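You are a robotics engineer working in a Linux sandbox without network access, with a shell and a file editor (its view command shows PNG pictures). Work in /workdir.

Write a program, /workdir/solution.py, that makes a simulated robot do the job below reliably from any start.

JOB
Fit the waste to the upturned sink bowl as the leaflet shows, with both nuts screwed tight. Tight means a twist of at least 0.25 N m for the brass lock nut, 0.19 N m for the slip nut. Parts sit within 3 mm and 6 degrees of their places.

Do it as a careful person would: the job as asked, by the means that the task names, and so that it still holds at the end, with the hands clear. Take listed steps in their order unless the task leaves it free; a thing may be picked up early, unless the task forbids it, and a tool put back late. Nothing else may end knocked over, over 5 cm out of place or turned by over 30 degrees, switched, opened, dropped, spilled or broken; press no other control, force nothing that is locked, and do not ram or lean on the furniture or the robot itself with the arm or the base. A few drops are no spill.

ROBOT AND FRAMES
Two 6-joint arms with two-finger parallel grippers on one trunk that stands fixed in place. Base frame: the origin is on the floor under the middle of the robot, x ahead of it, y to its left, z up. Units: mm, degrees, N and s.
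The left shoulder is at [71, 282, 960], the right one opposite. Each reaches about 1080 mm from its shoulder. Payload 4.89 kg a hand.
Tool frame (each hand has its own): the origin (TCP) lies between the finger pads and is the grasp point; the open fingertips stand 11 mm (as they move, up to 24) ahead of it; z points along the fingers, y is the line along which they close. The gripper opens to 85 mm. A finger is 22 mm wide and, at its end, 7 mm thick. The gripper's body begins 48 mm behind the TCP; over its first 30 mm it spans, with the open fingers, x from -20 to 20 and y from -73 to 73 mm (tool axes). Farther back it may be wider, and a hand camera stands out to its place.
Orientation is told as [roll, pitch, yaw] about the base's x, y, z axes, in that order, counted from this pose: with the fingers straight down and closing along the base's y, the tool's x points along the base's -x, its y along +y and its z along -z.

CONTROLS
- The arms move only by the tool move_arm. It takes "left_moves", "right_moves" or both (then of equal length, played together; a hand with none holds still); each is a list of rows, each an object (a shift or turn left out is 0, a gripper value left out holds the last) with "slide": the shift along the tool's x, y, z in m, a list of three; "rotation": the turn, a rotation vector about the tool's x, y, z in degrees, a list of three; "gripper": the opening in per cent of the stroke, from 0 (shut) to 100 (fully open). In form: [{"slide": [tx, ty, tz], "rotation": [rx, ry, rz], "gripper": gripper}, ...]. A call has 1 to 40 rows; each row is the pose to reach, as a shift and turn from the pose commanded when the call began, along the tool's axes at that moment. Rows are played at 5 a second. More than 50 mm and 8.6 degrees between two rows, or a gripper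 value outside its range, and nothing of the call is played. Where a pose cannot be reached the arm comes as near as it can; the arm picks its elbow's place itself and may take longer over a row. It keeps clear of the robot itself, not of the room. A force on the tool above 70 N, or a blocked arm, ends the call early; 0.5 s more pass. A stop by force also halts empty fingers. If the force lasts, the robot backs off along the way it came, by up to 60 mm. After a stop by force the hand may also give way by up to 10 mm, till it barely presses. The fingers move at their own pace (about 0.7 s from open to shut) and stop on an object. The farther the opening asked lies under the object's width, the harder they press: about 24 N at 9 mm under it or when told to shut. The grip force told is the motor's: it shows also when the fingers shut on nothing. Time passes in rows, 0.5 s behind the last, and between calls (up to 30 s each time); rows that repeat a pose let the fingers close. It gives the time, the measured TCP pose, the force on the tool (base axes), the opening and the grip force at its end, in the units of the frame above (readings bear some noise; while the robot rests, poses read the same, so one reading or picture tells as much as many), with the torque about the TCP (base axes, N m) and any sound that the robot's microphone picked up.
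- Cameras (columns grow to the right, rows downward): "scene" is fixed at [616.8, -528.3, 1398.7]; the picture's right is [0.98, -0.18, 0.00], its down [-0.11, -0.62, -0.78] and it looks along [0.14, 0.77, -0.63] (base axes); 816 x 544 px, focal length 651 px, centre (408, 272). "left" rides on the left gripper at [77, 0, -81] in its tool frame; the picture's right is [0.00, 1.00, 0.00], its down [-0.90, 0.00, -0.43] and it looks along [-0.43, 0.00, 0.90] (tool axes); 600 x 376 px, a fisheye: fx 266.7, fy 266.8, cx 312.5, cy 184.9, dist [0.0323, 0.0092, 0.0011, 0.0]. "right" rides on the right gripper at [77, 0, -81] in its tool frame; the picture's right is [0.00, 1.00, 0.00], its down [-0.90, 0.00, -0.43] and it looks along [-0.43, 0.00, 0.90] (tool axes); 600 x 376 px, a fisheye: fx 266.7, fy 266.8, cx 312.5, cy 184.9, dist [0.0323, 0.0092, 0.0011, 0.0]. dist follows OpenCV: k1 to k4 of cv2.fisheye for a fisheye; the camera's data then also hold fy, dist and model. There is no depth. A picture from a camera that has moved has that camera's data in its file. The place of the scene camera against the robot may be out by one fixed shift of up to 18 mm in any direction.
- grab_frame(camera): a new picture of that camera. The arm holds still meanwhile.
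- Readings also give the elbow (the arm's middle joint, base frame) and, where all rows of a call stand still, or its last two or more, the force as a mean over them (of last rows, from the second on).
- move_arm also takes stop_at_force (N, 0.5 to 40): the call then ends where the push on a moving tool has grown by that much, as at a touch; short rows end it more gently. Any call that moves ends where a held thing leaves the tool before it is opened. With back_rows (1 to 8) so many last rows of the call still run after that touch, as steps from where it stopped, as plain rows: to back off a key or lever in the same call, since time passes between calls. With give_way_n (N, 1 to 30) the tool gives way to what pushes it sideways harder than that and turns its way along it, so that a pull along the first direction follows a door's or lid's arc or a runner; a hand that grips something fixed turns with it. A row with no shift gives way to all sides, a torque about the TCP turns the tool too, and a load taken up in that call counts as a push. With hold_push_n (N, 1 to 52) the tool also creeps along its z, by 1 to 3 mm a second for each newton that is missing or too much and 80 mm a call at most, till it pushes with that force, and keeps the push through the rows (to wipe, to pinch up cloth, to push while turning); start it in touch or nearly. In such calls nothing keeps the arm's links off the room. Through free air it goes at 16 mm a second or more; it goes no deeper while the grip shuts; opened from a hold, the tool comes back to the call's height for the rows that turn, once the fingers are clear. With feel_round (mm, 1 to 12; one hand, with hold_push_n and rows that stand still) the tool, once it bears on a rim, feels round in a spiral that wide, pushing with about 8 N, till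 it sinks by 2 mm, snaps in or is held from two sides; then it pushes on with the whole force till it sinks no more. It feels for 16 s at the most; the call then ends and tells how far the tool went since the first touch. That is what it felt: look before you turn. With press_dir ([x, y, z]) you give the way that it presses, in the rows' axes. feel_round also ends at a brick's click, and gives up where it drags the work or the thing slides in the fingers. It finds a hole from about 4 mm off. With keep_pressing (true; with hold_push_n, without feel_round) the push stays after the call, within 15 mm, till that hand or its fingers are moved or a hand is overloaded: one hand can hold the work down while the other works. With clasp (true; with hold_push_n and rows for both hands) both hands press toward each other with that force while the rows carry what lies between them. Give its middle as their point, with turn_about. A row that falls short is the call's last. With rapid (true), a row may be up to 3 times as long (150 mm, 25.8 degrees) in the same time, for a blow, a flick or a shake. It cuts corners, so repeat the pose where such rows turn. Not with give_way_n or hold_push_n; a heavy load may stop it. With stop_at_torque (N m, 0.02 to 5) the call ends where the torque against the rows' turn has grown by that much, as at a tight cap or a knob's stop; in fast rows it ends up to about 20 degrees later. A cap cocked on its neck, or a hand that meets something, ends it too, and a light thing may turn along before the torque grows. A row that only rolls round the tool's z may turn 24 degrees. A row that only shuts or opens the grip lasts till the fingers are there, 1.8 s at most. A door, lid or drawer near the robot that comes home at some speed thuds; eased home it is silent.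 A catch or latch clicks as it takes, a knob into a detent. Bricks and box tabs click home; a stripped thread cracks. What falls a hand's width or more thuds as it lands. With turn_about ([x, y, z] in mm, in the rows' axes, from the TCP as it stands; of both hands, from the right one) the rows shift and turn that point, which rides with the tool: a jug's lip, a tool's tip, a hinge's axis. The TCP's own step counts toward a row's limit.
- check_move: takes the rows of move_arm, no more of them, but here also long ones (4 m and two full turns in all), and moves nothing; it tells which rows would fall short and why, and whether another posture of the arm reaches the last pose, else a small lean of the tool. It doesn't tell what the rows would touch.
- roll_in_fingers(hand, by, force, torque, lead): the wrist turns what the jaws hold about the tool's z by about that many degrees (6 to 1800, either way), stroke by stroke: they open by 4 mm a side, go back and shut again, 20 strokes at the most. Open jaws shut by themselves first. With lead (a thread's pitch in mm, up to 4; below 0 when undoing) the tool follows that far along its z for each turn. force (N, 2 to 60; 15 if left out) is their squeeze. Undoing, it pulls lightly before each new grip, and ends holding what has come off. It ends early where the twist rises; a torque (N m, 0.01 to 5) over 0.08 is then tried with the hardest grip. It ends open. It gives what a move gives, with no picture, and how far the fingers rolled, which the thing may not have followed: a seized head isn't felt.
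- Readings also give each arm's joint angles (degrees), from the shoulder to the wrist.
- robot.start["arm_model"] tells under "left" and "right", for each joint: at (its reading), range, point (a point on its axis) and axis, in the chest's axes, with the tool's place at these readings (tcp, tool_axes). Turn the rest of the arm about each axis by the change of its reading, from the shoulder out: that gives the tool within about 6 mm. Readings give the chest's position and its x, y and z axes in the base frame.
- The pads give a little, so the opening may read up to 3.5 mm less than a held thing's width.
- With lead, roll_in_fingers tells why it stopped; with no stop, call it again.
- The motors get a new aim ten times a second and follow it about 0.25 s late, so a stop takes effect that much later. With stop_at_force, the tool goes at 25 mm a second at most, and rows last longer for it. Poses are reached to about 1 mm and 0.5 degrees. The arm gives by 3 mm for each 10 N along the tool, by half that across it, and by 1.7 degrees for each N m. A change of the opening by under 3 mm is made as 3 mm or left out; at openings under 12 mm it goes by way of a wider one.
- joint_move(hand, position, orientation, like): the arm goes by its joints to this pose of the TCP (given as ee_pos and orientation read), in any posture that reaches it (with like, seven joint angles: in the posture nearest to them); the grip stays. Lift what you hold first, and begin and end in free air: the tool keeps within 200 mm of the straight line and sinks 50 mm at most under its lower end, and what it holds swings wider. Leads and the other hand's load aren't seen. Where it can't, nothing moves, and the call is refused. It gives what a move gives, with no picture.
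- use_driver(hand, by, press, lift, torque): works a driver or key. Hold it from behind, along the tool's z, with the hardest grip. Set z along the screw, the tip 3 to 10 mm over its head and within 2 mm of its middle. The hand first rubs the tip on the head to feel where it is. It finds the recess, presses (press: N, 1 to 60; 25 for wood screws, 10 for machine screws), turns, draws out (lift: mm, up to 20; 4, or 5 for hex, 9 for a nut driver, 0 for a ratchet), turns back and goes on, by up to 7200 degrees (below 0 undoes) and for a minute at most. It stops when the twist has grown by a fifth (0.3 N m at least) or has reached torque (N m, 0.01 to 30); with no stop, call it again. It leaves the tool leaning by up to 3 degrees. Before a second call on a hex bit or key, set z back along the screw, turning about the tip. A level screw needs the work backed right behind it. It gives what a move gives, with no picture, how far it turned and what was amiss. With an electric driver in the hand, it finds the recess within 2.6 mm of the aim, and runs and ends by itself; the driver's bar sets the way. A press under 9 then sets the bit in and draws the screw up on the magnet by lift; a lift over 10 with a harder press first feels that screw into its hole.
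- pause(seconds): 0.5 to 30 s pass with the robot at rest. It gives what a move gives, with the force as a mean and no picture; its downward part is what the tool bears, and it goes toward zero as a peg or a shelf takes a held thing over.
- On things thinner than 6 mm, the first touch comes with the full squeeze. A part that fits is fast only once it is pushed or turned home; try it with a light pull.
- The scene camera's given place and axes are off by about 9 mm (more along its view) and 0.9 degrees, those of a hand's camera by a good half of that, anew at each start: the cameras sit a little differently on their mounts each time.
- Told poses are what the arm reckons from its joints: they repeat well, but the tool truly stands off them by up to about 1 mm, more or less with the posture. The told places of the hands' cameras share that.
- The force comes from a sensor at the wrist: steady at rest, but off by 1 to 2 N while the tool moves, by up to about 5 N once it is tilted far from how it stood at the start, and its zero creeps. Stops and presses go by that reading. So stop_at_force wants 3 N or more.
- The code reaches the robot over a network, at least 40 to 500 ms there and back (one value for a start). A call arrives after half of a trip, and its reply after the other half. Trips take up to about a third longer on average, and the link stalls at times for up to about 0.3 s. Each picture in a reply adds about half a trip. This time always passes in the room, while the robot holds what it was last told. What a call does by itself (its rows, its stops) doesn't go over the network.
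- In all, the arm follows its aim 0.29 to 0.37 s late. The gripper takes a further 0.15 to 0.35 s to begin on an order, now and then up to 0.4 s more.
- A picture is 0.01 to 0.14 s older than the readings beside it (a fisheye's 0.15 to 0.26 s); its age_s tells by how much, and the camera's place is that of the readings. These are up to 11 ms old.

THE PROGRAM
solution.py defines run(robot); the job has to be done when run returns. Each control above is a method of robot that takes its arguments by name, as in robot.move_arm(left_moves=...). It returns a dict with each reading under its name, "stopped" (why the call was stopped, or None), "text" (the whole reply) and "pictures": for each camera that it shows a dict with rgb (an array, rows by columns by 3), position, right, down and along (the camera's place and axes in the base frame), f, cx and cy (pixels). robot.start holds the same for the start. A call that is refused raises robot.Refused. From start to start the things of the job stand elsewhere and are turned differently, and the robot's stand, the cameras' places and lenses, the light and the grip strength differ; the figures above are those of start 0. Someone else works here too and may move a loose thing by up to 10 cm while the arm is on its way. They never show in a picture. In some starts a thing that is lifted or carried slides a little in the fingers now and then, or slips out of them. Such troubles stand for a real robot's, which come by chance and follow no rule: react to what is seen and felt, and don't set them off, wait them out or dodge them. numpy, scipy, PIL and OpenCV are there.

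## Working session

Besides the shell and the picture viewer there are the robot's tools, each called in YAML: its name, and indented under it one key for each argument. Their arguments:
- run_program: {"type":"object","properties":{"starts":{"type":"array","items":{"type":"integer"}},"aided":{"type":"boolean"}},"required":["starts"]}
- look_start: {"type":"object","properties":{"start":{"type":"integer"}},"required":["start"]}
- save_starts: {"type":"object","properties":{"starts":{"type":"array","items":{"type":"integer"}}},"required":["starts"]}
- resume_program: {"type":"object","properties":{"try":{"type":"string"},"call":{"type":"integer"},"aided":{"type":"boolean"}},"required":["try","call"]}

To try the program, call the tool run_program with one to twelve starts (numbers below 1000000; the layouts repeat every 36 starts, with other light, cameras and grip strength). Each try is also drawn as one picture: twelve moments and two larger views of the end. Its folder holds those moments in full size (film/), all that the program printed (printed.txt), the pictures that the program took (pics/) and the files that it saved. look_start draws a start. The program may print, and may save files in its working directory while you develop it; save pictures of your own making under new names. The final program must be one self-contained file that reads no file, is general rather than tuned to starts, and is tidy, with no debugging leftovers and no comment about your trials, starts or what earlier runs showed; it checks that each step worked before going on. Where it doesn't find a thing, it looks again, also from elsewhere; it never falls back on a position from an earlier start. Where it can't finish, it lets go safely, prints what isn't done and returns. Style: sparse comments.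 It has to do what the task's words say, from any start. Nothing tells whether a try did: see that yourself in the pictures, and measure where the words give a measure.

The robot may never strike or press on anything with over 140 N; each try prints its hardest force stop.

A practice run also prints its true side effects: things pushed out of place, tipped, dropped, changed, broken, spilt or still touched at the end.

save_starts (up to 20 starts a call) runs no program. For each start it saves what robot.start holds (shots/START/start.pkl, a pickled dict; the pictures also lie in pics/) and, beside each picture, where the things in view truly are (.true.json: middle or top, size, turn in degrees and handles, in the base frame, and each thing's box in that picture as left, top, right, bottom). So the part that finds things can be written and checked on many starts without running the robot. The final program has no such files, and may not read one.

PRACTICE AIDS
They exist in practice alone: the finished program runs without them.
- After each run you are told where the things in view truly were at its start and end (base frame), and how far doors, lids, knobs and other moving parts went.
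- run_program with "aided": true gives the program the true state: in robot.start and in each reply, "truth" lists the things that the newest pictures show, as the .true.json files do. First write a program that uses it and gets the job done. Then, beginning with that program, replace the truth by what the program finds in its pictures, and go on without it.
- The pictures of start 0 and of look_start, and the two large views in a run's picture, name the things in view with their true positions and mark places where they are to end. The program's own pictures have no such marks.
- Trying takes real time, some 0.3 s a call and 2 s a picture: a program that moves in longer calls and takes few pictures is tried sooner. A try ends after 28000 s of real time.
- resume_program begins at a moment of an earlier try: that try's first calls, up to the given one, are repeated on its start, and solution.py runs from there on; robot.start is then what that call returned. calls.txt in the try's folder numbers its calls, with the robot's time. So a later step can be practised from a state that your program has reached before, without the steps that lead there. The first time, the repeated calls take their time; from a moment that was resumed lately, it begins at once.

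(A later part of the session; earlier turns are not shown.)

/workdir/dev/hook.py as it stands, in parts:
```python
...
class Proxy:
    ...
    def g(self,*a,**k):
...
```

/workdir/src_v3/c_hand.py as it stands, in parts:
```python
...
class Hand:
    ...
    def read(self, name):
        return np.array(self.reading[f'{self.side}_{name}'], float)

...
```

```bash
cd /workdir && grep -o 'stopped in row.*' runs/030_start112/dev.txt | sed 's/row [0-9]*//' | cut -c1-90 | sort | uniq -c; grep -v 'move_arm$\|grab_frame$' runs/030_start112/calls.txt | head; grep -E '^\[22[0-6] ' runs/030_start112/dev.txt | sed "s/'press_dir[^}]*//" | cut -c1-330; ls runs/030_start112; grep -h 'feel_round' runs/02[4-9]*/dev.txt runs/030*/dev.txt | sed "s/{.*}//" | grep -o ' F .*' | cut -c1-170 | tail -22
```

```text
      2 stopped in  (right hand): the force on the tool changed by as much as was asked; the  
      3 stopped in  (right hand): the force on the tool changed by as much as was asked; the   
      1 stopped in  (right hand): the force on the tool passed its limit at 70 N (the reading  
      1 stopped in  (right hand): the torque grew by the amount asked; the commanded pose is  
      1 stopped in  (right hand): the torque grew by the amount asked; the commanded pose is   
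[220 621s p47]     . r 10 {'stop_at_force': 3.5} [879.3, -149.7, 913.4] [-0.4, 0.0, 18.1] F [-1.6, -1.0, 1.8] T [0.15, -0.15, 0.01] w 27.2 g 18.5 stopped in row 6 (right hand): the force on the tool changed by as much as was asked; the   
[221 636s p47]     . r 2 {'hold_push_n': 10, 'feel_round': 3.5, } [877.9, -150.0, 907.1] [0.0, 0.2, 18.9] F [-1.53, -1.43, 8.93] T [0.1, -0.01, -0.01] w 26.8 g 18.5 stopped in row 2 (right hand): the force on the tool passed its limit at 70 N (the reading  
[222 638s p47]     . r 6 {'stop_at_force': 12} [878.2, -150.0, 907.1] [0.0, -0.3, 18.7] F [-8.81, -2.13, 13.82] T [0.12, -0.12, 0.0] w 26.8 g 18.3 stopped in row 6 (right hand): the force on the tool changed by as much as was asked; the   
[223 640s p47]     . r 3  [878.8, -149.7, 906.3] [0.0, -0.3, 18.6] F [-1.32, -0.93, 2.18] T [0.11, -0.17, 0.0] w 34.4 g 0.1   
[224 642s p47]     . r 3  [878.4, -150.0, 925.8] [0.0, -0.3, 18.6] F [-1.39, -1.14, 1.0] T [0.19, -0.18, -0.01] w 34.4 g 0.0   
[225 645s p47]     . r 9  [879.7, -151.1, 951.5] [-0.3, -18.6, 53.1] F [-0.68, -0.64, 0.68] T [0.13, -0.04, 0.01] w 85.1 g 0.0   
calls.txt
dev.txt
film
film.png
log.pkl
pics
printed.txt
solution.py
 F [-0.22, -0.83, 7.04] T [0.19, 0.24, -0.06] w 27.3 g 17.6   
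 F [-1.9, -0.38, 5.87] T [-0.07, -0.07, 0.0] w 27.5 g 17.1 stopped in row 2 (right hand): it sank and bears again, or is held from two sides; the com  
 F [-1.87, -0.75, 6.23] T [-0.04, 0.0, 0.01] w 27.6 g 17.3 stopped in row 2 (right hand): it sank and bears again, or is held from two sides; the com  
 F [-2.02, -0.75, 6.62] T [0.08, -0.12, 0.01] w 27.6 g 19.2 stopped in row 2 (right hand): it sank and bears again, or is held from two sides; the com  
 F [-0.48, -1.37, 6.51] T [-0.16, -0.03, 0.03] w 27.5 g 18.2 stopped in row 2 (right hand): it sank and bears again, or is held from two sides; the com  
 F [-1.36, 0.2, 5.33] T [-0.05, -0.08, -0.01] w 28.0 g 17.7 stopped in row 2 (right hand): it sank and bears again, or is held from two sides; the com  
 F [-2.62, 0.09, 6.77] T [-0.01, 0.0, 0.02] w 27.9 g 18.9 stopped in row 2 (right hand): it sank and bears again, or is held from two sides; the com  
 F [-1.24, -0.22, 6.4] T [-0.11, 0.01, 0.01] w 27.9 g 18.8 stopped in row 2 (right hand): it sank and bears again, or is held from two sides; the com  
 F [-1.45, 1.41, 6.44] T [0.11, -0.05, 0.03] w 27.9 g 19.0 stopped in row 2 (right hand): it sank and bears again, or is held from two sides; the com  
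 F [-2.07, -1.6, 6.97] T [0.02, -0.02, 0.0] w 27.9 g 18.4 stopped in row 2 (right hand): it sank and bears again, or is held from two sides; the com  
 F [1.59, -1.13, 6.63] T [0.06, 0.03, 0.04] w 27.9 g 19.5 stopped in row 2 (right hand): it sank and bears again, or is held from two sides; the com  
 F [-0.46, -0.05, 7.54] T [-0.02, 0.13, 0.01] w 27.9 g 19.1 stopped in row 2 (right hand): it sank and bears again, or is held from two sides; the com  
 F [-1.03, -1.03, 7.44] T [-0.09, -0.01, 0.03] w 27.9 g 18.5 stopped in row 2 (right hand): it sank and bears again, or is held from two sides; the com  
 F [0.51, -0.41, 7.7] T [-0.02, 0.11, 0.07] w 27.9 g 18.8   
 F [-0.65, 0.55, 7.78] T [-0.03, 0.13, 0.07] w 27.9 g 18.7   
 F [-1.54, -0.95, 5.59] T [0.07, -0.07, 0.02] w 27.9 g 17.7 stopped in row 2 (right hand): it sank and bears again, or is held from two sides; the com  
 F [-1.47, -0.8, 6.18] T [0.11, 0.01, 0.07] w 28.0 g 19.2 stopped in row 2 (right hand): it sank and bears again, or is held from two sides; the com  
 F [-0.64, -0.83, 8.36] T [0.04, -0.02, 0.09] w 28.1 g 17.5   
 F [-1.61, -1.86, 7.33] T [0.09, 0.03, -0.03] w 26.9 g 17.9 stopped in row 2 (right hand): it sank and bears again, or is held from two sides; the com  
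 F [-2.27, -0.56, 7.07] T [-0.13, 0.12, -0.01] w 27.2 g 16.6 stopped in row 2 (right hand): it sank and bears again, or is held from two sides; the com  
 F [-1.53, -1.43, 8.93] T [0.1, -0.01, -0.01] w 26.8 g 18.5 stopped in row 2 (right hand): the force on the tool passed its limit at 70 N (the reading  
 F [-0.24, -1.97, 6.98] T [0.0, 0.13, -0.01] w 28.1 g 18.1 stopped in row 2 (right hand): it sank and bears again, or is held from two sides; the com  
```

```bash
cd /workdir && cat > dev/t22.py <<'E'
import re,glob,sys,numpy as np
np.set_printoptions(precision=1,suppress=True)
P=lambda l:np.array([float(x) for g in re.findall(r'\[([-\d.]+, [-\d.]+, [-\d.]+)\]',re.sub(r'\{.*\}','',l))[:3] for x in g.split(',')])
for name in ('flanged washer','tail pipe','lock nut','slip nut','pressure cup'):
  n=0; bad=[]
  for pre in sys.argv[1:]:
    for f in sorted(glob.glob(f'/workdir/runs/{pre}*/dev.txt')):
      for seg in re.findall(r"> place \['%s'\](.*?)< (?:locate_bowl|place)"%name,open(f).read(),re.S):
        L=[l for l in seg.split('\n') if '    . ' in l]
        if 'held' not in seg or 'left the tool' in seg: continue
        n+=1; i=[k for k,l in enumerate(L) if 'feel_round' in l]
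        if i or seg.count('    held')>1:
            first=[k for k,l in enumerate(L) if 'stopped' in l][0]
            a,b=P(L[first]),P(L[-4] if not i else L[i[0]]); c,s=np.cos(np.radians(a[5])),np.sin(np.radians(a[5])); R=np.array([[c,s],[-s,c]])
            bad.append(f"  {f.split('/')[3]} {L[0].split('. ')[1][0]} tries {seg.count('    held')} pitch {a[4]:.0f} moved {R@(b-a)[:2]} dz {(b-a)[2]:.1f} F {R@a[6:8]}")
  print(name,n,len(bad)); print('\n'.join(bad))
E
python dev/t22.py 025 026 027 028 029 030
```

```text
flanged washer 32 19
  025_start11 r tries 1 pitch -12 moved [ 1.8 -0.4] dz -6.1 F [-0.4  0.6]
  025_start45 r tries 1 pitch -6 moved [-0.9  0.4] dz -6.5 F [-0.5  0.2]
  025_start48 r tries 1 pitch 0 moved [-0.6 -0.6] dz -6.3 F [0.2 0.3]
  025_start51 r tries 1 pitch 0 moved [0.7 0.9] dz -6.3 F [-0.1  0. ]
  025_start52 r tries 1 pitch -0 moved [0.7 0.3] dz -6.5 F [ 0.4 -0.4]
  025_start56 r tries 1 pitch -10 moved [-1.2  0. ] dz -6.6 F [-1.   0.6]
  025_start67 r tries 1 pitch -0 moved [-0.5 -0.2] dz -6.4 F [-0.6 -0.3]
  026_start100 r tries 1 pitch 0 moved [0.1 0.5] dz -6.3 F [-0.7 -0.1]
  026_start104 r tries 1 pitch -0 moved [-0.2  0.4] dz -6.1 F [0.9 0.1]
  027_start8 r tries 1 pitch 0 moved [0.  0.2] dz -6.5 F [0.4 1.4]
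  027_start9 r tries 8 pitch -0 moved [-0.8  0.7] dz -7.6 F [0.  0.6]
  027_start9 r tries 1 pitch -1 moved [0.6 0.4] dz -5.9 F [-0.1 -0.6]
  029_start17 r tries 1 pitch -0 moved [-0.6 -0. ] dz -6.4 F [-0.8  0.4]
  029_start25 r tries 1 pitch -12 moved [-0.8  0.9] dz -6.8 F [-0.6 -0. ]
  030_start106 l tries 1 pitch -0 moved [-0.1  0.3] dz -6.6 F [-0.7 -0.5]
  030_start109 r tries 1 pitch 0 moved [ 0.  -0.1] dz -6.0 F [ 0.1 -0.5]
  030_start110 r tries 1 pitch 0 moved [-0.1  0.1] dz -6.7 F [0.1 0.7]
  030_start112 r tries 1 pitch 0 moved [-1.4  0.1] dz -6.3 F [-1.8 -0.5]
  030_start113 r tries 1 pitch -0 moved [ 0.6 -0.3] dz -6.5 F [ 0.9 -1. ]
tail pipe 29 0

lock nut 34 3
  025_start51 r tries 2 pitch 0 moved [-0.5  1.2] dz -3.5 F [-1.1 -0.1]
  025_start61 r tries 2 pitch -4 moved [-0.5  0.7] dz -3.5 F [-0.1  0.6]
  030_start112 r tries 2 pitch -0 moved [-0.9  0.9] dz -3.5 F [-1.5 -1.4]
slip nut 29 0

pressure cup 38 0
```

```bash
cd /workdir && cat dev/x3.py; grep -E '< locate_bowl' runs/030_start112/dev.txt | sed -n '7,11p' | cut -c1-100; grep -E '^\[21[6-9] ' runs/030_start112/dev.txt | cut -c1-150
```

```text
# washer, pipe and slip nut with a deliberate aiming error
import random
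_aim=Job.aim_at_work
def aim(self,last=None):
    _aim(self,last); self.axis=self.axis+X.off*toward(X.rng.uniform(0,360))[:2]
Job.aim_at_work=aim
class X: off=2.
def run(robot):
    X.rng=random.Random(str(robot.start['pictures']['scene']['position']))
    job=Job(robot); job.survey()
    for name in (WASHER,PIPE): job.fit(name)
    job.fetch(SLIP); job.place(SLIP); job.review(SLIP,140)
[127 380s p34] < locate_bowl sink bowl q0.65 foot [ 877.73 -152.67  739.39] tilt 0.0
[151 434s p41] < locate_bowl sink bowl q0.76 foot [ 877.65 -151.17  739.03] tilt 0.0
[206 591s p43] < locate_bowl sink bowl q0.75 foot [ 878.15 -150.41  738.86] tilt 0.0
[228 649s p49] < locate_bowl sink bowl q0.68 foot [ 877.69 -150.29  739.43] tilt 0.0
[252 698s p55] < locate_bowl sink bowl q0.64 foot [ 877.73 -150.08  739.32] tilt 0.0
[216 610s p46]     . r 5  [936.3, -325.8, 800.6] [0.0, -0.1, 9.9] F [-1.11, -1.12, 1.2] T [0.14, -0.15, -0.02] w 27.2 g 18.0   
[216 610s p46] < pick True
[216 610s p46] > place ['flanged washer']
[217 616s p46]     . r 23  [878.4, -150.2, 934.0] [-0.4, 0.0, 18.1] F [-0.74, -1.08, 0.95] T [0.16, -0.11, 0.0] w 27.2 g 18.3   
[218 616s p47]     note flanged washer q0.81 foot [ 877.56 -150.98  900.99] tilt 0.4
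[218 616s p47]     note sink bowl q0.76 foot [ 877.93 -150.15  738.86] tilt 0.0
[218 616s p47]     held flanged washer q0.81 foot [ 877.56 -150.98  900.99] tilt 0.4 in tool [ 1.42  0.02 33.2 ]
[219 619s p47]     . r 4  [879.4, -149.8, 917.6] [-0.4, 0.0, 18.1] F [-0.54, -1.39, 1.02] T [0.21, -0.09, 0.01] w 27.2 g 18.3   
```

```bash
cd /workdir && ls && ls src dev && wc -l src/*.py
```

```text
__pycache__
dev
pics
runs
shots
solution.py
src
src_v1
src_v2
src_v3
start0
v
dev:
build.sh
ed.py
hook.py
hook_survey.py
l.sh
lean.py
lg.py
lib.py
m.py
margins.py
meas.py
mont.py
see.py
sum.py
t1.py
t10.py
t11.py
t12.py
t13.py
t14.py
t15.py
t16.py
t17.py
t18.py
t19.py
t2.py
t20.py
t21.py
t22.py
t3.py
t4.py
t5.py
t6.py
t7.py
t8.py
t9.py
truth.py
wash.py
x1.py
x2.py
x3.py
x4.py
x_base.py

src:
a_model.py
b_vision.py
c_hand.py
d_bench.py
e_job.py
  244 src/a_model.py
  327 src/b_vision.py
  167 src/c_hand.py
  229 src/d_bench.py
  365 src/e_job.py
 1332 total
```

```bash
cd /workdir && cat src/a*.py src/c*.py
```

```text
"""Fits the waste to the upturned sink bowl and screws both nuts tight.

Lengths are in mm, angles in degrees. A pose is [x, y, z, roll, pitch, yaw]; a frame is its 4 x 4 matrix.
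"""
from collections import defaultdict, namedtuple
from functools import lru_cache
from itertools import product

import cv2
import numpy as np
from numpy.linalg import inv, norm
from scipy.spatial.transform import Rotation


# Frames

def frame(position=(0, 0, 0), axes=np.eye(3)):
    T = np.eye(4)
    T[:3, :3], T[:3, 3] = axes, position
    return T


def nudge(x):
    return frame(x[:3], cv2.Rodrigues(np.radians(x[3:6]))[0])


def spin(angle):
    return nudge([0, 0, 0, 0, 0, angle])


def apply(T, points):
    return np.asarray(points) @ T[:3, :3].T + T[:3, 3]


def tool_frame(pose):
    return frame(pose[:3], Rotation.from_euler('xyz', pose[3:], degrees=True).as_matrix() * [-1, 1, -1])


def tool_pose(T):
    x, y, z = (T[:3, :3] * [-1, 1, -1]).T
    return np.r_[T[:3, 3], heading([z[2], y[2]]), heading([norm(x[:2]), -x[2]]), heading(x)]


def raised(pose, by):
    return pose + np.array([0, 0, by, 0, 0, 0])


def swung(pose, centre, angle):
    """The pose turned about the vertical through centre."""
    position = centre + apply(spin(angle), pose[:3] - centre)
    return np.r_[position, pose[3:5], pose[5] + angle]


def heading(v):
    return np.degrees(np.arctan2(v[1], v[0]))


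def toward(angle):
    return np.array([np.cos(np.radians(angle)), np.sin(np.radians(angle)), 0 * angle]).T


def wrapped(angle, period=360):
    return (angle + period / 2) % period - period / 2


def unit(v):
    return v / (norm(v, axis=-1, keepdims=True) + 1e-9)


# The parts

def circle(r, z):
    angle = np.linspace(0, 360, int(np.clip(2.4 * r, 48, 120)), endpoint=False)
    return np.c_[r * toward(angle) + [0, 0, z], toward(angle + 90)]


def polygon(r, z, sides):
    return np.array([np.r_[r * toward(a) + s * r * np.tan(np.pi / sides) * toward(a + 90) + [0, 0, z], toward(a + 90)]
                     for a in np.arange(90, 450, 360 / sides) for s in np.linspace(-.8, .8, 72 // sides)])


class Shape:
    """A body of revolution: its half section (r, z), what shows as edges (round rims, rims with flats)
    and a band (r, r, z) of known hue."""
    CELL, MARGIN = .5, 80

    def __init__(self, section, rims, band=None, hue=None, flats=(), additions=()):
        self.section = np.array(section, float)
        self.radius, self.height = np.vstack([section, *additions]).max(0)
        self.rims, self.band, self.hue, self.flats = rims, band, hue, flats
        self.edges = np.vstack([circle(*rim) for rim in rims] + [polygon(*rim) for rim in flats])
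        self.period = 360 / flats[0][2] if flats else 0
        self.skin = np.vstack([circle(*corner)[::4, :3] for corner in section])
        size = np.array([self.height + 2 * self.MARGIN, self.radius + self.MARGIN]) / self.CELL
        solid = np.zeros(size.astype(int), np.uint8)
        for outline in [self.section, *additions]:
            cv2.fillPoly(solid, [np.round((outline + [0, self.MARGIN]) / self.CELL).astype(np.int32)], 1)
        outside, inside = (cv2.distanceTransform(m, cv2.DIST_L2, 5) for m in (1 - solid, solid))
        self.field = (outside - inside) * self.CELL

    def distance(self, points):
        rows, columns = self.field.shape
        r = np.hypot(points[..., 0], points[..., 1]) / self.CELL + .5
        z = (points[..., 2] + self.MARGIN) / self.CELL + .5
        return self.field[np.clip(z, 0, rows - 1).astype(int), np.clip(r, 0, columns - 1).astype(int)]


BOWL, SEAL, FIBRE, CUP = 'sink bowl', 'rubber seal', 'fibre ring', 'pressure cup'
LOCK, WASHER, PIPE, SLIP = 'lock nut', 'flanged washer', 'tail pipe', 'slip nut'
GASKET, GUARD = 'green gasket', 'splash guard'

# A hue is the span of (log brightness, log red/green, log blue/green), each counted from the bench's wood.
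WOOD = (-1, .5), (-.04, .06), (-.1, .06)
GREY = (-.9, .7), (-.28, -.1), (.2, .45)
WHITE = (-.3, .9), (-.27, -.12), (.22, .4)
BLACK = (-2.2, -.75), (-.3, -.1), (.22, .48)
RED = (-1.2, .1), (.4, .8), (0, .2)
BRASS = (-1.3, .4), (-.05, .2), (-1.5, -.3)
BLUE = (-1.6, .2), (-1.2, -.42), (.62, 1.1)
GREEN = (-1.2, .1), (-1.3, -.5), (-.2, 0)
SHAPES = {
    BOWL: Shape([(0, 0), (109.6, 0), (109.6, 2.9), (100, 3), (98, 45), (92, 58), (80, 64), (41.6, 64), (41.6, 88),
                 (23.8, 100), (23.8, 122), (20.3, 122), (20.3, 142), (14.5, 142), (14.5, 100), (0, 100)],
                [(109.6, 2.9), (41.6, 88), (20.3, 142), (14.5, 142)], (60, 84, 64), GREY),
    SEAL: Shape([(43.3, 0), (55.7, 0), (55.7, 4), (43.3, 4)],
                [(55.7, 4), (43.3, 4), (55.7, 0), (43.3, 0)], (46, 53, 4), BLACK),
    FIBRE: Shape([(43.3, 0), (55.7, 0), (55.7, 2), (43.3, 2)],
                 [(55.7, 2), (43.3, 2), (55.7, 0), (43.3, 0)], (46, 53, 2), RED),
    CUP: Shape([(43, 0), (53.8, 0), (53.8, 2.4), (45.4, 2.4), (45.4, 20), (28, 33), (28, 43), (24.3, 43), (24.3, 32),
                (43, 19)], [(53.8, 2.4), (45.4, 20), (28, 43), (24.3, 43), (53.8, 0)], (32, 44, 26), GREY),
    LOCK: Shape([(24, 0), (28, 0), (28, 3), (30, 10), (24, 10)], [(24, 10), (24, 0)], (25, 28, 10), BRASS,
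                flats=[(28, 10, 6), (28, 0, 6)]),
    WASHER: Shape([(12.2, 0), (13.9, 1.5), (13.9, 8.2), (19.4, 8.2), (19.4, 10.2), (13.9, 10.2), (13.9, 16.5), (12.2, 18.3)],
                  [(20.1, 8.8), (11.9, 18), (14, 17.5), (11.9, .2)], (15, 18, 11), BLUE),
    PIPE: Shape([(14.8, .3), (19.2, .3), (19.2, 2), (15.6, 2), (15.6, 64.7), (14.8, 64.7)],
                [(19.8, 2.5), (15.9, 64.7), (14.3, 64.9), (19.5, 0), (14.3, 0)]),
    SLIP: Shape([(21, 0), (26, 0), (26, 14.5), (23.8, 17), (16.6, 17), (16.6, 14), (21, 14)],
                [(16.6, 17), (16.6, 14)], (18, 23, 17), WHITE, flats=[(26, 14.5, 12), (26, 1, 12)]),
    GASKET: Shape([(0, 0), (66, 0), (66, 20), (0, 20)], [(66, 20), (56, 20)], (58, 64, 20), GREEN),
    GUARD: Shape([(0, 0), (46, 0), (46, 38), (0, 38)], [(46, 38), (46, 16)], (25, 42, 38), BLACK),
}

# width, opening: of the grip; low: the fingertips' height over the part's foot; aside: the grip's distance from its
# axis. entry, rest, seat: the foot's height over the bench as the part meets the work, is let go and is home.
# tilts: those at which it may come to rest when it falls.
Part = namedtuple('Part', 'width opening low aside entry rest seat tilts')
PARTS = {
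    SEAL: Part(14, 28, -3.5, 49.5, 142, 104, 64, (0, 7, 14, 22, 30, 38, 46, 55)),
    FIBRE: Part(13.6, 28, -3.5, 49.5, 142, 104, 68, (0, 7, 14, 22, 30, 38, 46, 55)),
    CUP: Part(54, 70, 34, 0, 142, 70, 70, (0, 11, 22, 33, 43, 52, 61)),
    LOCK: Part(56, 73, 1.5, 0, 142, 120, 113, (0, 16, 35, 52, 65, 77, 90)),
    WASHER: Part(27.8, 34, 7.5, 0, 142, 134, 134, (0, 25, 50, 75)),
    PIPE: Part(32, 46, 40, 0, 152.5, 144.5, 144.5, (0, 93, 180)),
    SLIP: Part(52.3, 67, 1.5, 0, 209.5, 144, 133, (0, 17, 50, 70, 90, 110, 130, 163, 180)),
}
TIGHT = {LOCK: .25, SLIP: .19}
PITCH, THREAD_RUN, RAIL_HEIGHT = 2.3, 7, 16


def assembly(names):
    """The shape of the bowl with these parts fitted."""
    bowl = SHAPES[BOWL]
    rims = [(r, z + PARTS[name].seat) for name in names if name in (CUP, WASHER, PIPE) for r, z in SHAPES[name].rims[:4]]
    return Shape(bowl.section, bowl.rims + rims, bowl.band, bowl.hue,
                 additions=[SHAPES[name].section + [0, PARTS[name].seat] for name in names])


class Thing:
    def __init__(self, name, place, quality=0., shape=None):
        self.name, self.shape, self.frame, self.quality = name, shape or SHAPES[name], place, quality

    def at(self, place, quality=0.):
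        return Thing(self.name, place, quality, self.shape)

    @property
    def foot(self):
        return self.frame[:3, 3]

    @property
    def middle(self):
        return apply(self.frame, [0, 0, self.shape.height / 2])

    @property
    def top(self):
        return apply(self.frame, [0, 0, self.shape.height])

    @property
    def tilt(self):
        return np.degrees(np.arccos(np.clip(self.frame[2, 2], -1, 1)))

    def distance(self, points):
        return self.shape.distance((points - self.foot) @ self.frame[:3, :3])

    @property
    def skin(self):
        return apply(self.frame, self.shape.skin)


def resting(name, spot, turn=0, tilt=0):
    """A part that rests on a level surface, its middle over spot and its top tilted away from the heading turn."""
    thing = Thing(name, spin(turn) @ nudge([0, 0, 0, 0, -tilt, 0]))
    return thing.at(frame(spot - np.r_[thing.middle[:2], thing.skin[:, 2].min()]) @ thing.frame)


def leaflet_distance(place, points):
    """From the leaflet's board, which leans back from the y axis of place."""
    x, y, z = apply(inv(place), points).T
    return np.max([.59 * z - .81 * x, abs(y) - 220, z - 270], 0)


# The gripper

def tip(width):
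    """How far the fingertips stand ahead of the TCP."""
    return np.sqrt(57.5 ** 2 - (width / 2 - 5.6) ** 2) - 33


def prism(x0, x1, outline):
    outline = np.array(outline, float)
    loop = np.vstack([np.linspace(a, b, int(norm(b - a) / 7) + 1, endpoint=False)
                      for a, b in zip(outline, np.roll(outline, -1, 0))])
    return np.vstack([np.c_[np.full(len(loop), x), loop] for x in np.linspace(x0, x1, 3)])


@lru_cache(None)
def gripper(width):
    """Surface points of the hand's convex pieces in the tool frame; the two pads come first, the camera last."""
    y, z = width / 2, tip(width)
    knuckle = np.array([62 - .07 * (85 - width), -86 + .27 * (85 - width)])
    finger = [prism(-11, 11, [(y, z), (y + 7.5, z), (y + 14, z - 8), (y + 16, z - 38), (y, z - 38)]),
              prism(-13.5, 13.5, [(y + 1, z - 38), (y + 16, z - 32), (y + 31, z - 46), (y + 31, z - 58), (y + 1, z - 52)]),
              prism(-19.5, 19.5, [(y, z - 45), (y + 7, z - 38), (y + 14, z - 47), (22, -82), (5, -78)]),
              prism(-13.5, 13.5, [(y + 18, z - 50), (y + 24, z - 42), (y + 33, z - 47), knuckle + [11, 2], knuckle - [12, 8]])]
    palm = prism(-20, 20, [(-20, -48), (20, -48), (43, -78), (-43, -78)])
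    camera = prism(55, 105, [(-25, -72), (25, -72), (25, -125), (-25, -125)])
    return [piece * [1, side, 1] for piece in finger for side in (1, -1)] + [palm, camera]


def pad_edges(width):
    y, z, lines = width / 2 - .08, tip(width) - .68, []
    for a, b, count in (((-10.63, y, z - 30), (-10.63, y, z - 3), 20), ((-8.5, y, z), (7, y, z), 14),
                        ((8.85, y + 1.5, z), (8.85, y + 5.5, z), 6)):
        lines.append(np.c_[np.linspace(a, b, count), np.tile(unit(np.subtract(b, a)), (count, 1))])
    return np.vstack(lines + [line * [1, -1, 1, -1, 1, -1] for line in lines])


# The arms

class Setback(Exception):
    """A step went wrong and may be tried again."""


def persist(step, *arguments):
    """Gives a step three tries."""
    for _ in range(2):
        try:
            return step(*arguments)
        except Setback as setback:
            print(f'Trying again: {setback}.')
    return step(*arguments)


class Hand:
    SIDE_OFFSET, LINKS, WRIST, TOOL = 134, 817, 100, 242

    def __init__(self, robot, side):
        self.robot, self.side, self.sign = robot, side, 1 if side == 'left' else -1
        self.reading = robot.start
        self.base = np.add(robot.start['chest position'], robot.start['arm_model'][side]['point'][0])
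        self.aim = np.zeros(6)
        self.aim = self.pose
        self.camera, self.held = Camera(), None
        self.mount = inv(tool_frame(self.aim)) @ told_frame(robot.start['pictures'][side])

    def read(self, name):
        return np.array(self.reading[f'{self.side}_{name}'], float)

    @property
    def pose(self):
        pose = np.r_[self.read('ee_pos'), self.read('orientation')]
        pose[5] = self.aim[5] + wrapped(pose[5] - self.aim[5])
        return pose

    @property
    def width(self):
        return float(self.read('width'))

    @property
    def twist(self):
        return self.read('ft_torque')[2]

    def outward(self, point):
        """The heading of the arm's plane when the hand is over point."""
        offset = (point - self.base)[:2]
        return heading(offset) + self.sign * np.degrees(np.arcsin(self.SIDE_OFFSET / max(norm(offset), 200)))

    def wrist(self, T):
        """The middles of the wrist's joints and of the forearm's end, and the reach to spare."""
        last = T[:3, 3] - self.TOOL * T[:3, 2]
        across = toward(self.outward(last) + 90)
        middle = last - self.WRIST * unit(np.cross(T[:3, 2], across))
        first = middle + self.sign * self.SIDE_OFFSET * across
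        joints = [last, middle, (middle + first) / 2, first, first + 90 * unit(self.base - first)]
        return np.array(joints), self.LINKS - norm(first - self.base)

    def pose_for(self, T):
        """The pose of a tool frame, with the yaw counted from the middle of the wrist's range."""
        pose, middle = tool_pose(T), self.outward(T[:3, 3])
        return np.r_[pose[:5], middle + wrapped(pose[5] - middle)]

    def spare(self, pose):
        return self.wrist(tool_frame(pose))[1]

    def reaches(self, pose, spare=10):
        return self.spare(pose) > spare and abs(pose[5] - self.outward(pose[:3])) < 165 - abs(pose[4]) / 3

    def stretched(self, pose):
        """The pose with the fingers leaning outward, or else drawn in, as far as it takes to reach it."""
        pose = np.array(pose, float)
        for _ in range(300):
            if self.spare(pose) > 4:
                break
            T = nudge([0, 0, 0, *toward(self.outward(pose[:3]) - 90)]) @ tool_frame(pose)
            if T[:3, 2] @ toward(self.outward(pose[:3])) < .6:
                pose[3:] += wrapped(tool_pose(T)[3:] - pose[3:])
            else:
                pose[:2] += 4 * unit((self.base - pose[:3])[:2])
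        return pose

    def path(self, goals, speed, turn=8):
        poses, last = [], self.aim
        for goal in goals:
            *shift, roll, pitch, yaw = abs(goal - last)
            rows = max(norm(shift) * 5 / speed, np.hypot(pitch, roll + yaw) / turn, 1)
            poses += list(np.linspace(last, goal, int(np.ceil(rows)) + 1)[1:])
            last = goal
        return poses

    def play(self, poses, width=None, **options):
        """Plays the poses as rows. Returns whether the last was reached without a stop."""
        while poses:
            count = 40 if len(poses) > 42 else len(poses) if len(poses) <= 40 else 37
            now, poses = poses[:count], poses[count:]
            steps = [inv(tool_frame(self.aim)) @ tool_frame(pose) for pose in now]
            grip = {} if width is None else {'gripper': float(np.clip(width / .85, 0, 100))}
            rows = [{'slide': (T[:3, 3] / 1000).round(6).tolist(), **grip,
                     'rotation': Rotation.from_matrix(T[:3, :3]).as_rotvec(degrees=True).round(4).tolist()} for T in steps]
            try:
                self.reading = self.robot.move_arm(**{f'{self.side}_moves': rows}, **options)
            except self.robot.Refused as refusal:
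                raise Setback(f'a move was refused ({refusal})')
            if self.reading['stopped']:
                line = np.vstack([np.linspace(a, b, 40) for a, b in zip([self.aim] + now, now)])
                misses = line - self.pose
                misses[:, 5] = wrapped(misses[:, 5])
                self.aim = line[norm(misses, axis=1).argmin()]
                if self.held and 'left the tool' in self.reading['stopped']:
                    self.let_go(PARTS[self.held.name].opening)
                    raise Setback('the part slipped out of the fingers')
                return False
            self.aim = now[-1]
        return True

    def go(self, *goals, speed=200, width=None):
        """Moves through free air, and makes up for any drift between the commanded and the tracked pose."""
        for _ in range(3):
            poses = self.path(map(self.stretched, self.path(goals, speed)), 1.2 * speed, 8.5)
            if not self.play(poses + poses[-1:] * 2, width):
                raise Setback(f'the {self.side} arm was stopped on its way')
            if abs(self.pose - self.aim).max() < 1.3:
                return
            if norm(self.read('wrist_force')) > 8:
                break
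            self.aim, goals = self.pose, goals[-1:]
        raise Setback(f'the {self.side} arm falls short')

    def feel(self, goal, force, speed=25):
        """Moves toward goal. Returns whether a push of that force ended the move."""
        poses = self.path([goal], speed)
        return not self.play(poses + poses[-1:] * 2, stop_at_force=force)

    def feel_round(self, force):
        """Pushes straight down on a rim, feeling round for the hole."""
        self.play([self.aim] * 2, hold_push_n=force, feel_round=3.5, press_dir=(-tool_frame(self.aim)[2, :3]).tolist())
        self.aim = self.pose

    def grip(self, width):
        self.play([self.aim] * 3, width)

    def let_go(self, opening):
        self.held = None
        self.grip(opening)

    def seize(self, width, squeeze):
        """Shuts the fingers on something of that width. Returns whether it is between them."""
        self.grip(width - squeeze)
        return abs(self.width - width) < 3.3 and self.read('gripper_force') > 5

    def shot(self, picture=None):
        picture = picture or self.robot.grab_frame(camera=self.side)['pictures'][self.side]
        return Shot(picture, self.camera, told_frame(picture) @ inv(self.mount), self.width)

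    def viewpoint(self, target, distance, lean=0, turn=0, ahead=12):
        """A pose that shows target at that distance from the camera, so many degrees ahead of the fingers' line."""
        ray = np.array([-np.sin(np.radians(ahead)), 0, np.cos(np.radians(ahead))])
        for pitch in range(-lean, -41, -2):
            pose = np.array([0, 0, 0, 0, pitch, heading(target - self.base) + turn])
            pose[:3] = target - apply(tool_frame(pose), self.mount[:3, 3] + distance * ray)
            if self.reaches(pose):
                break
        return self.stretched(pose)
```

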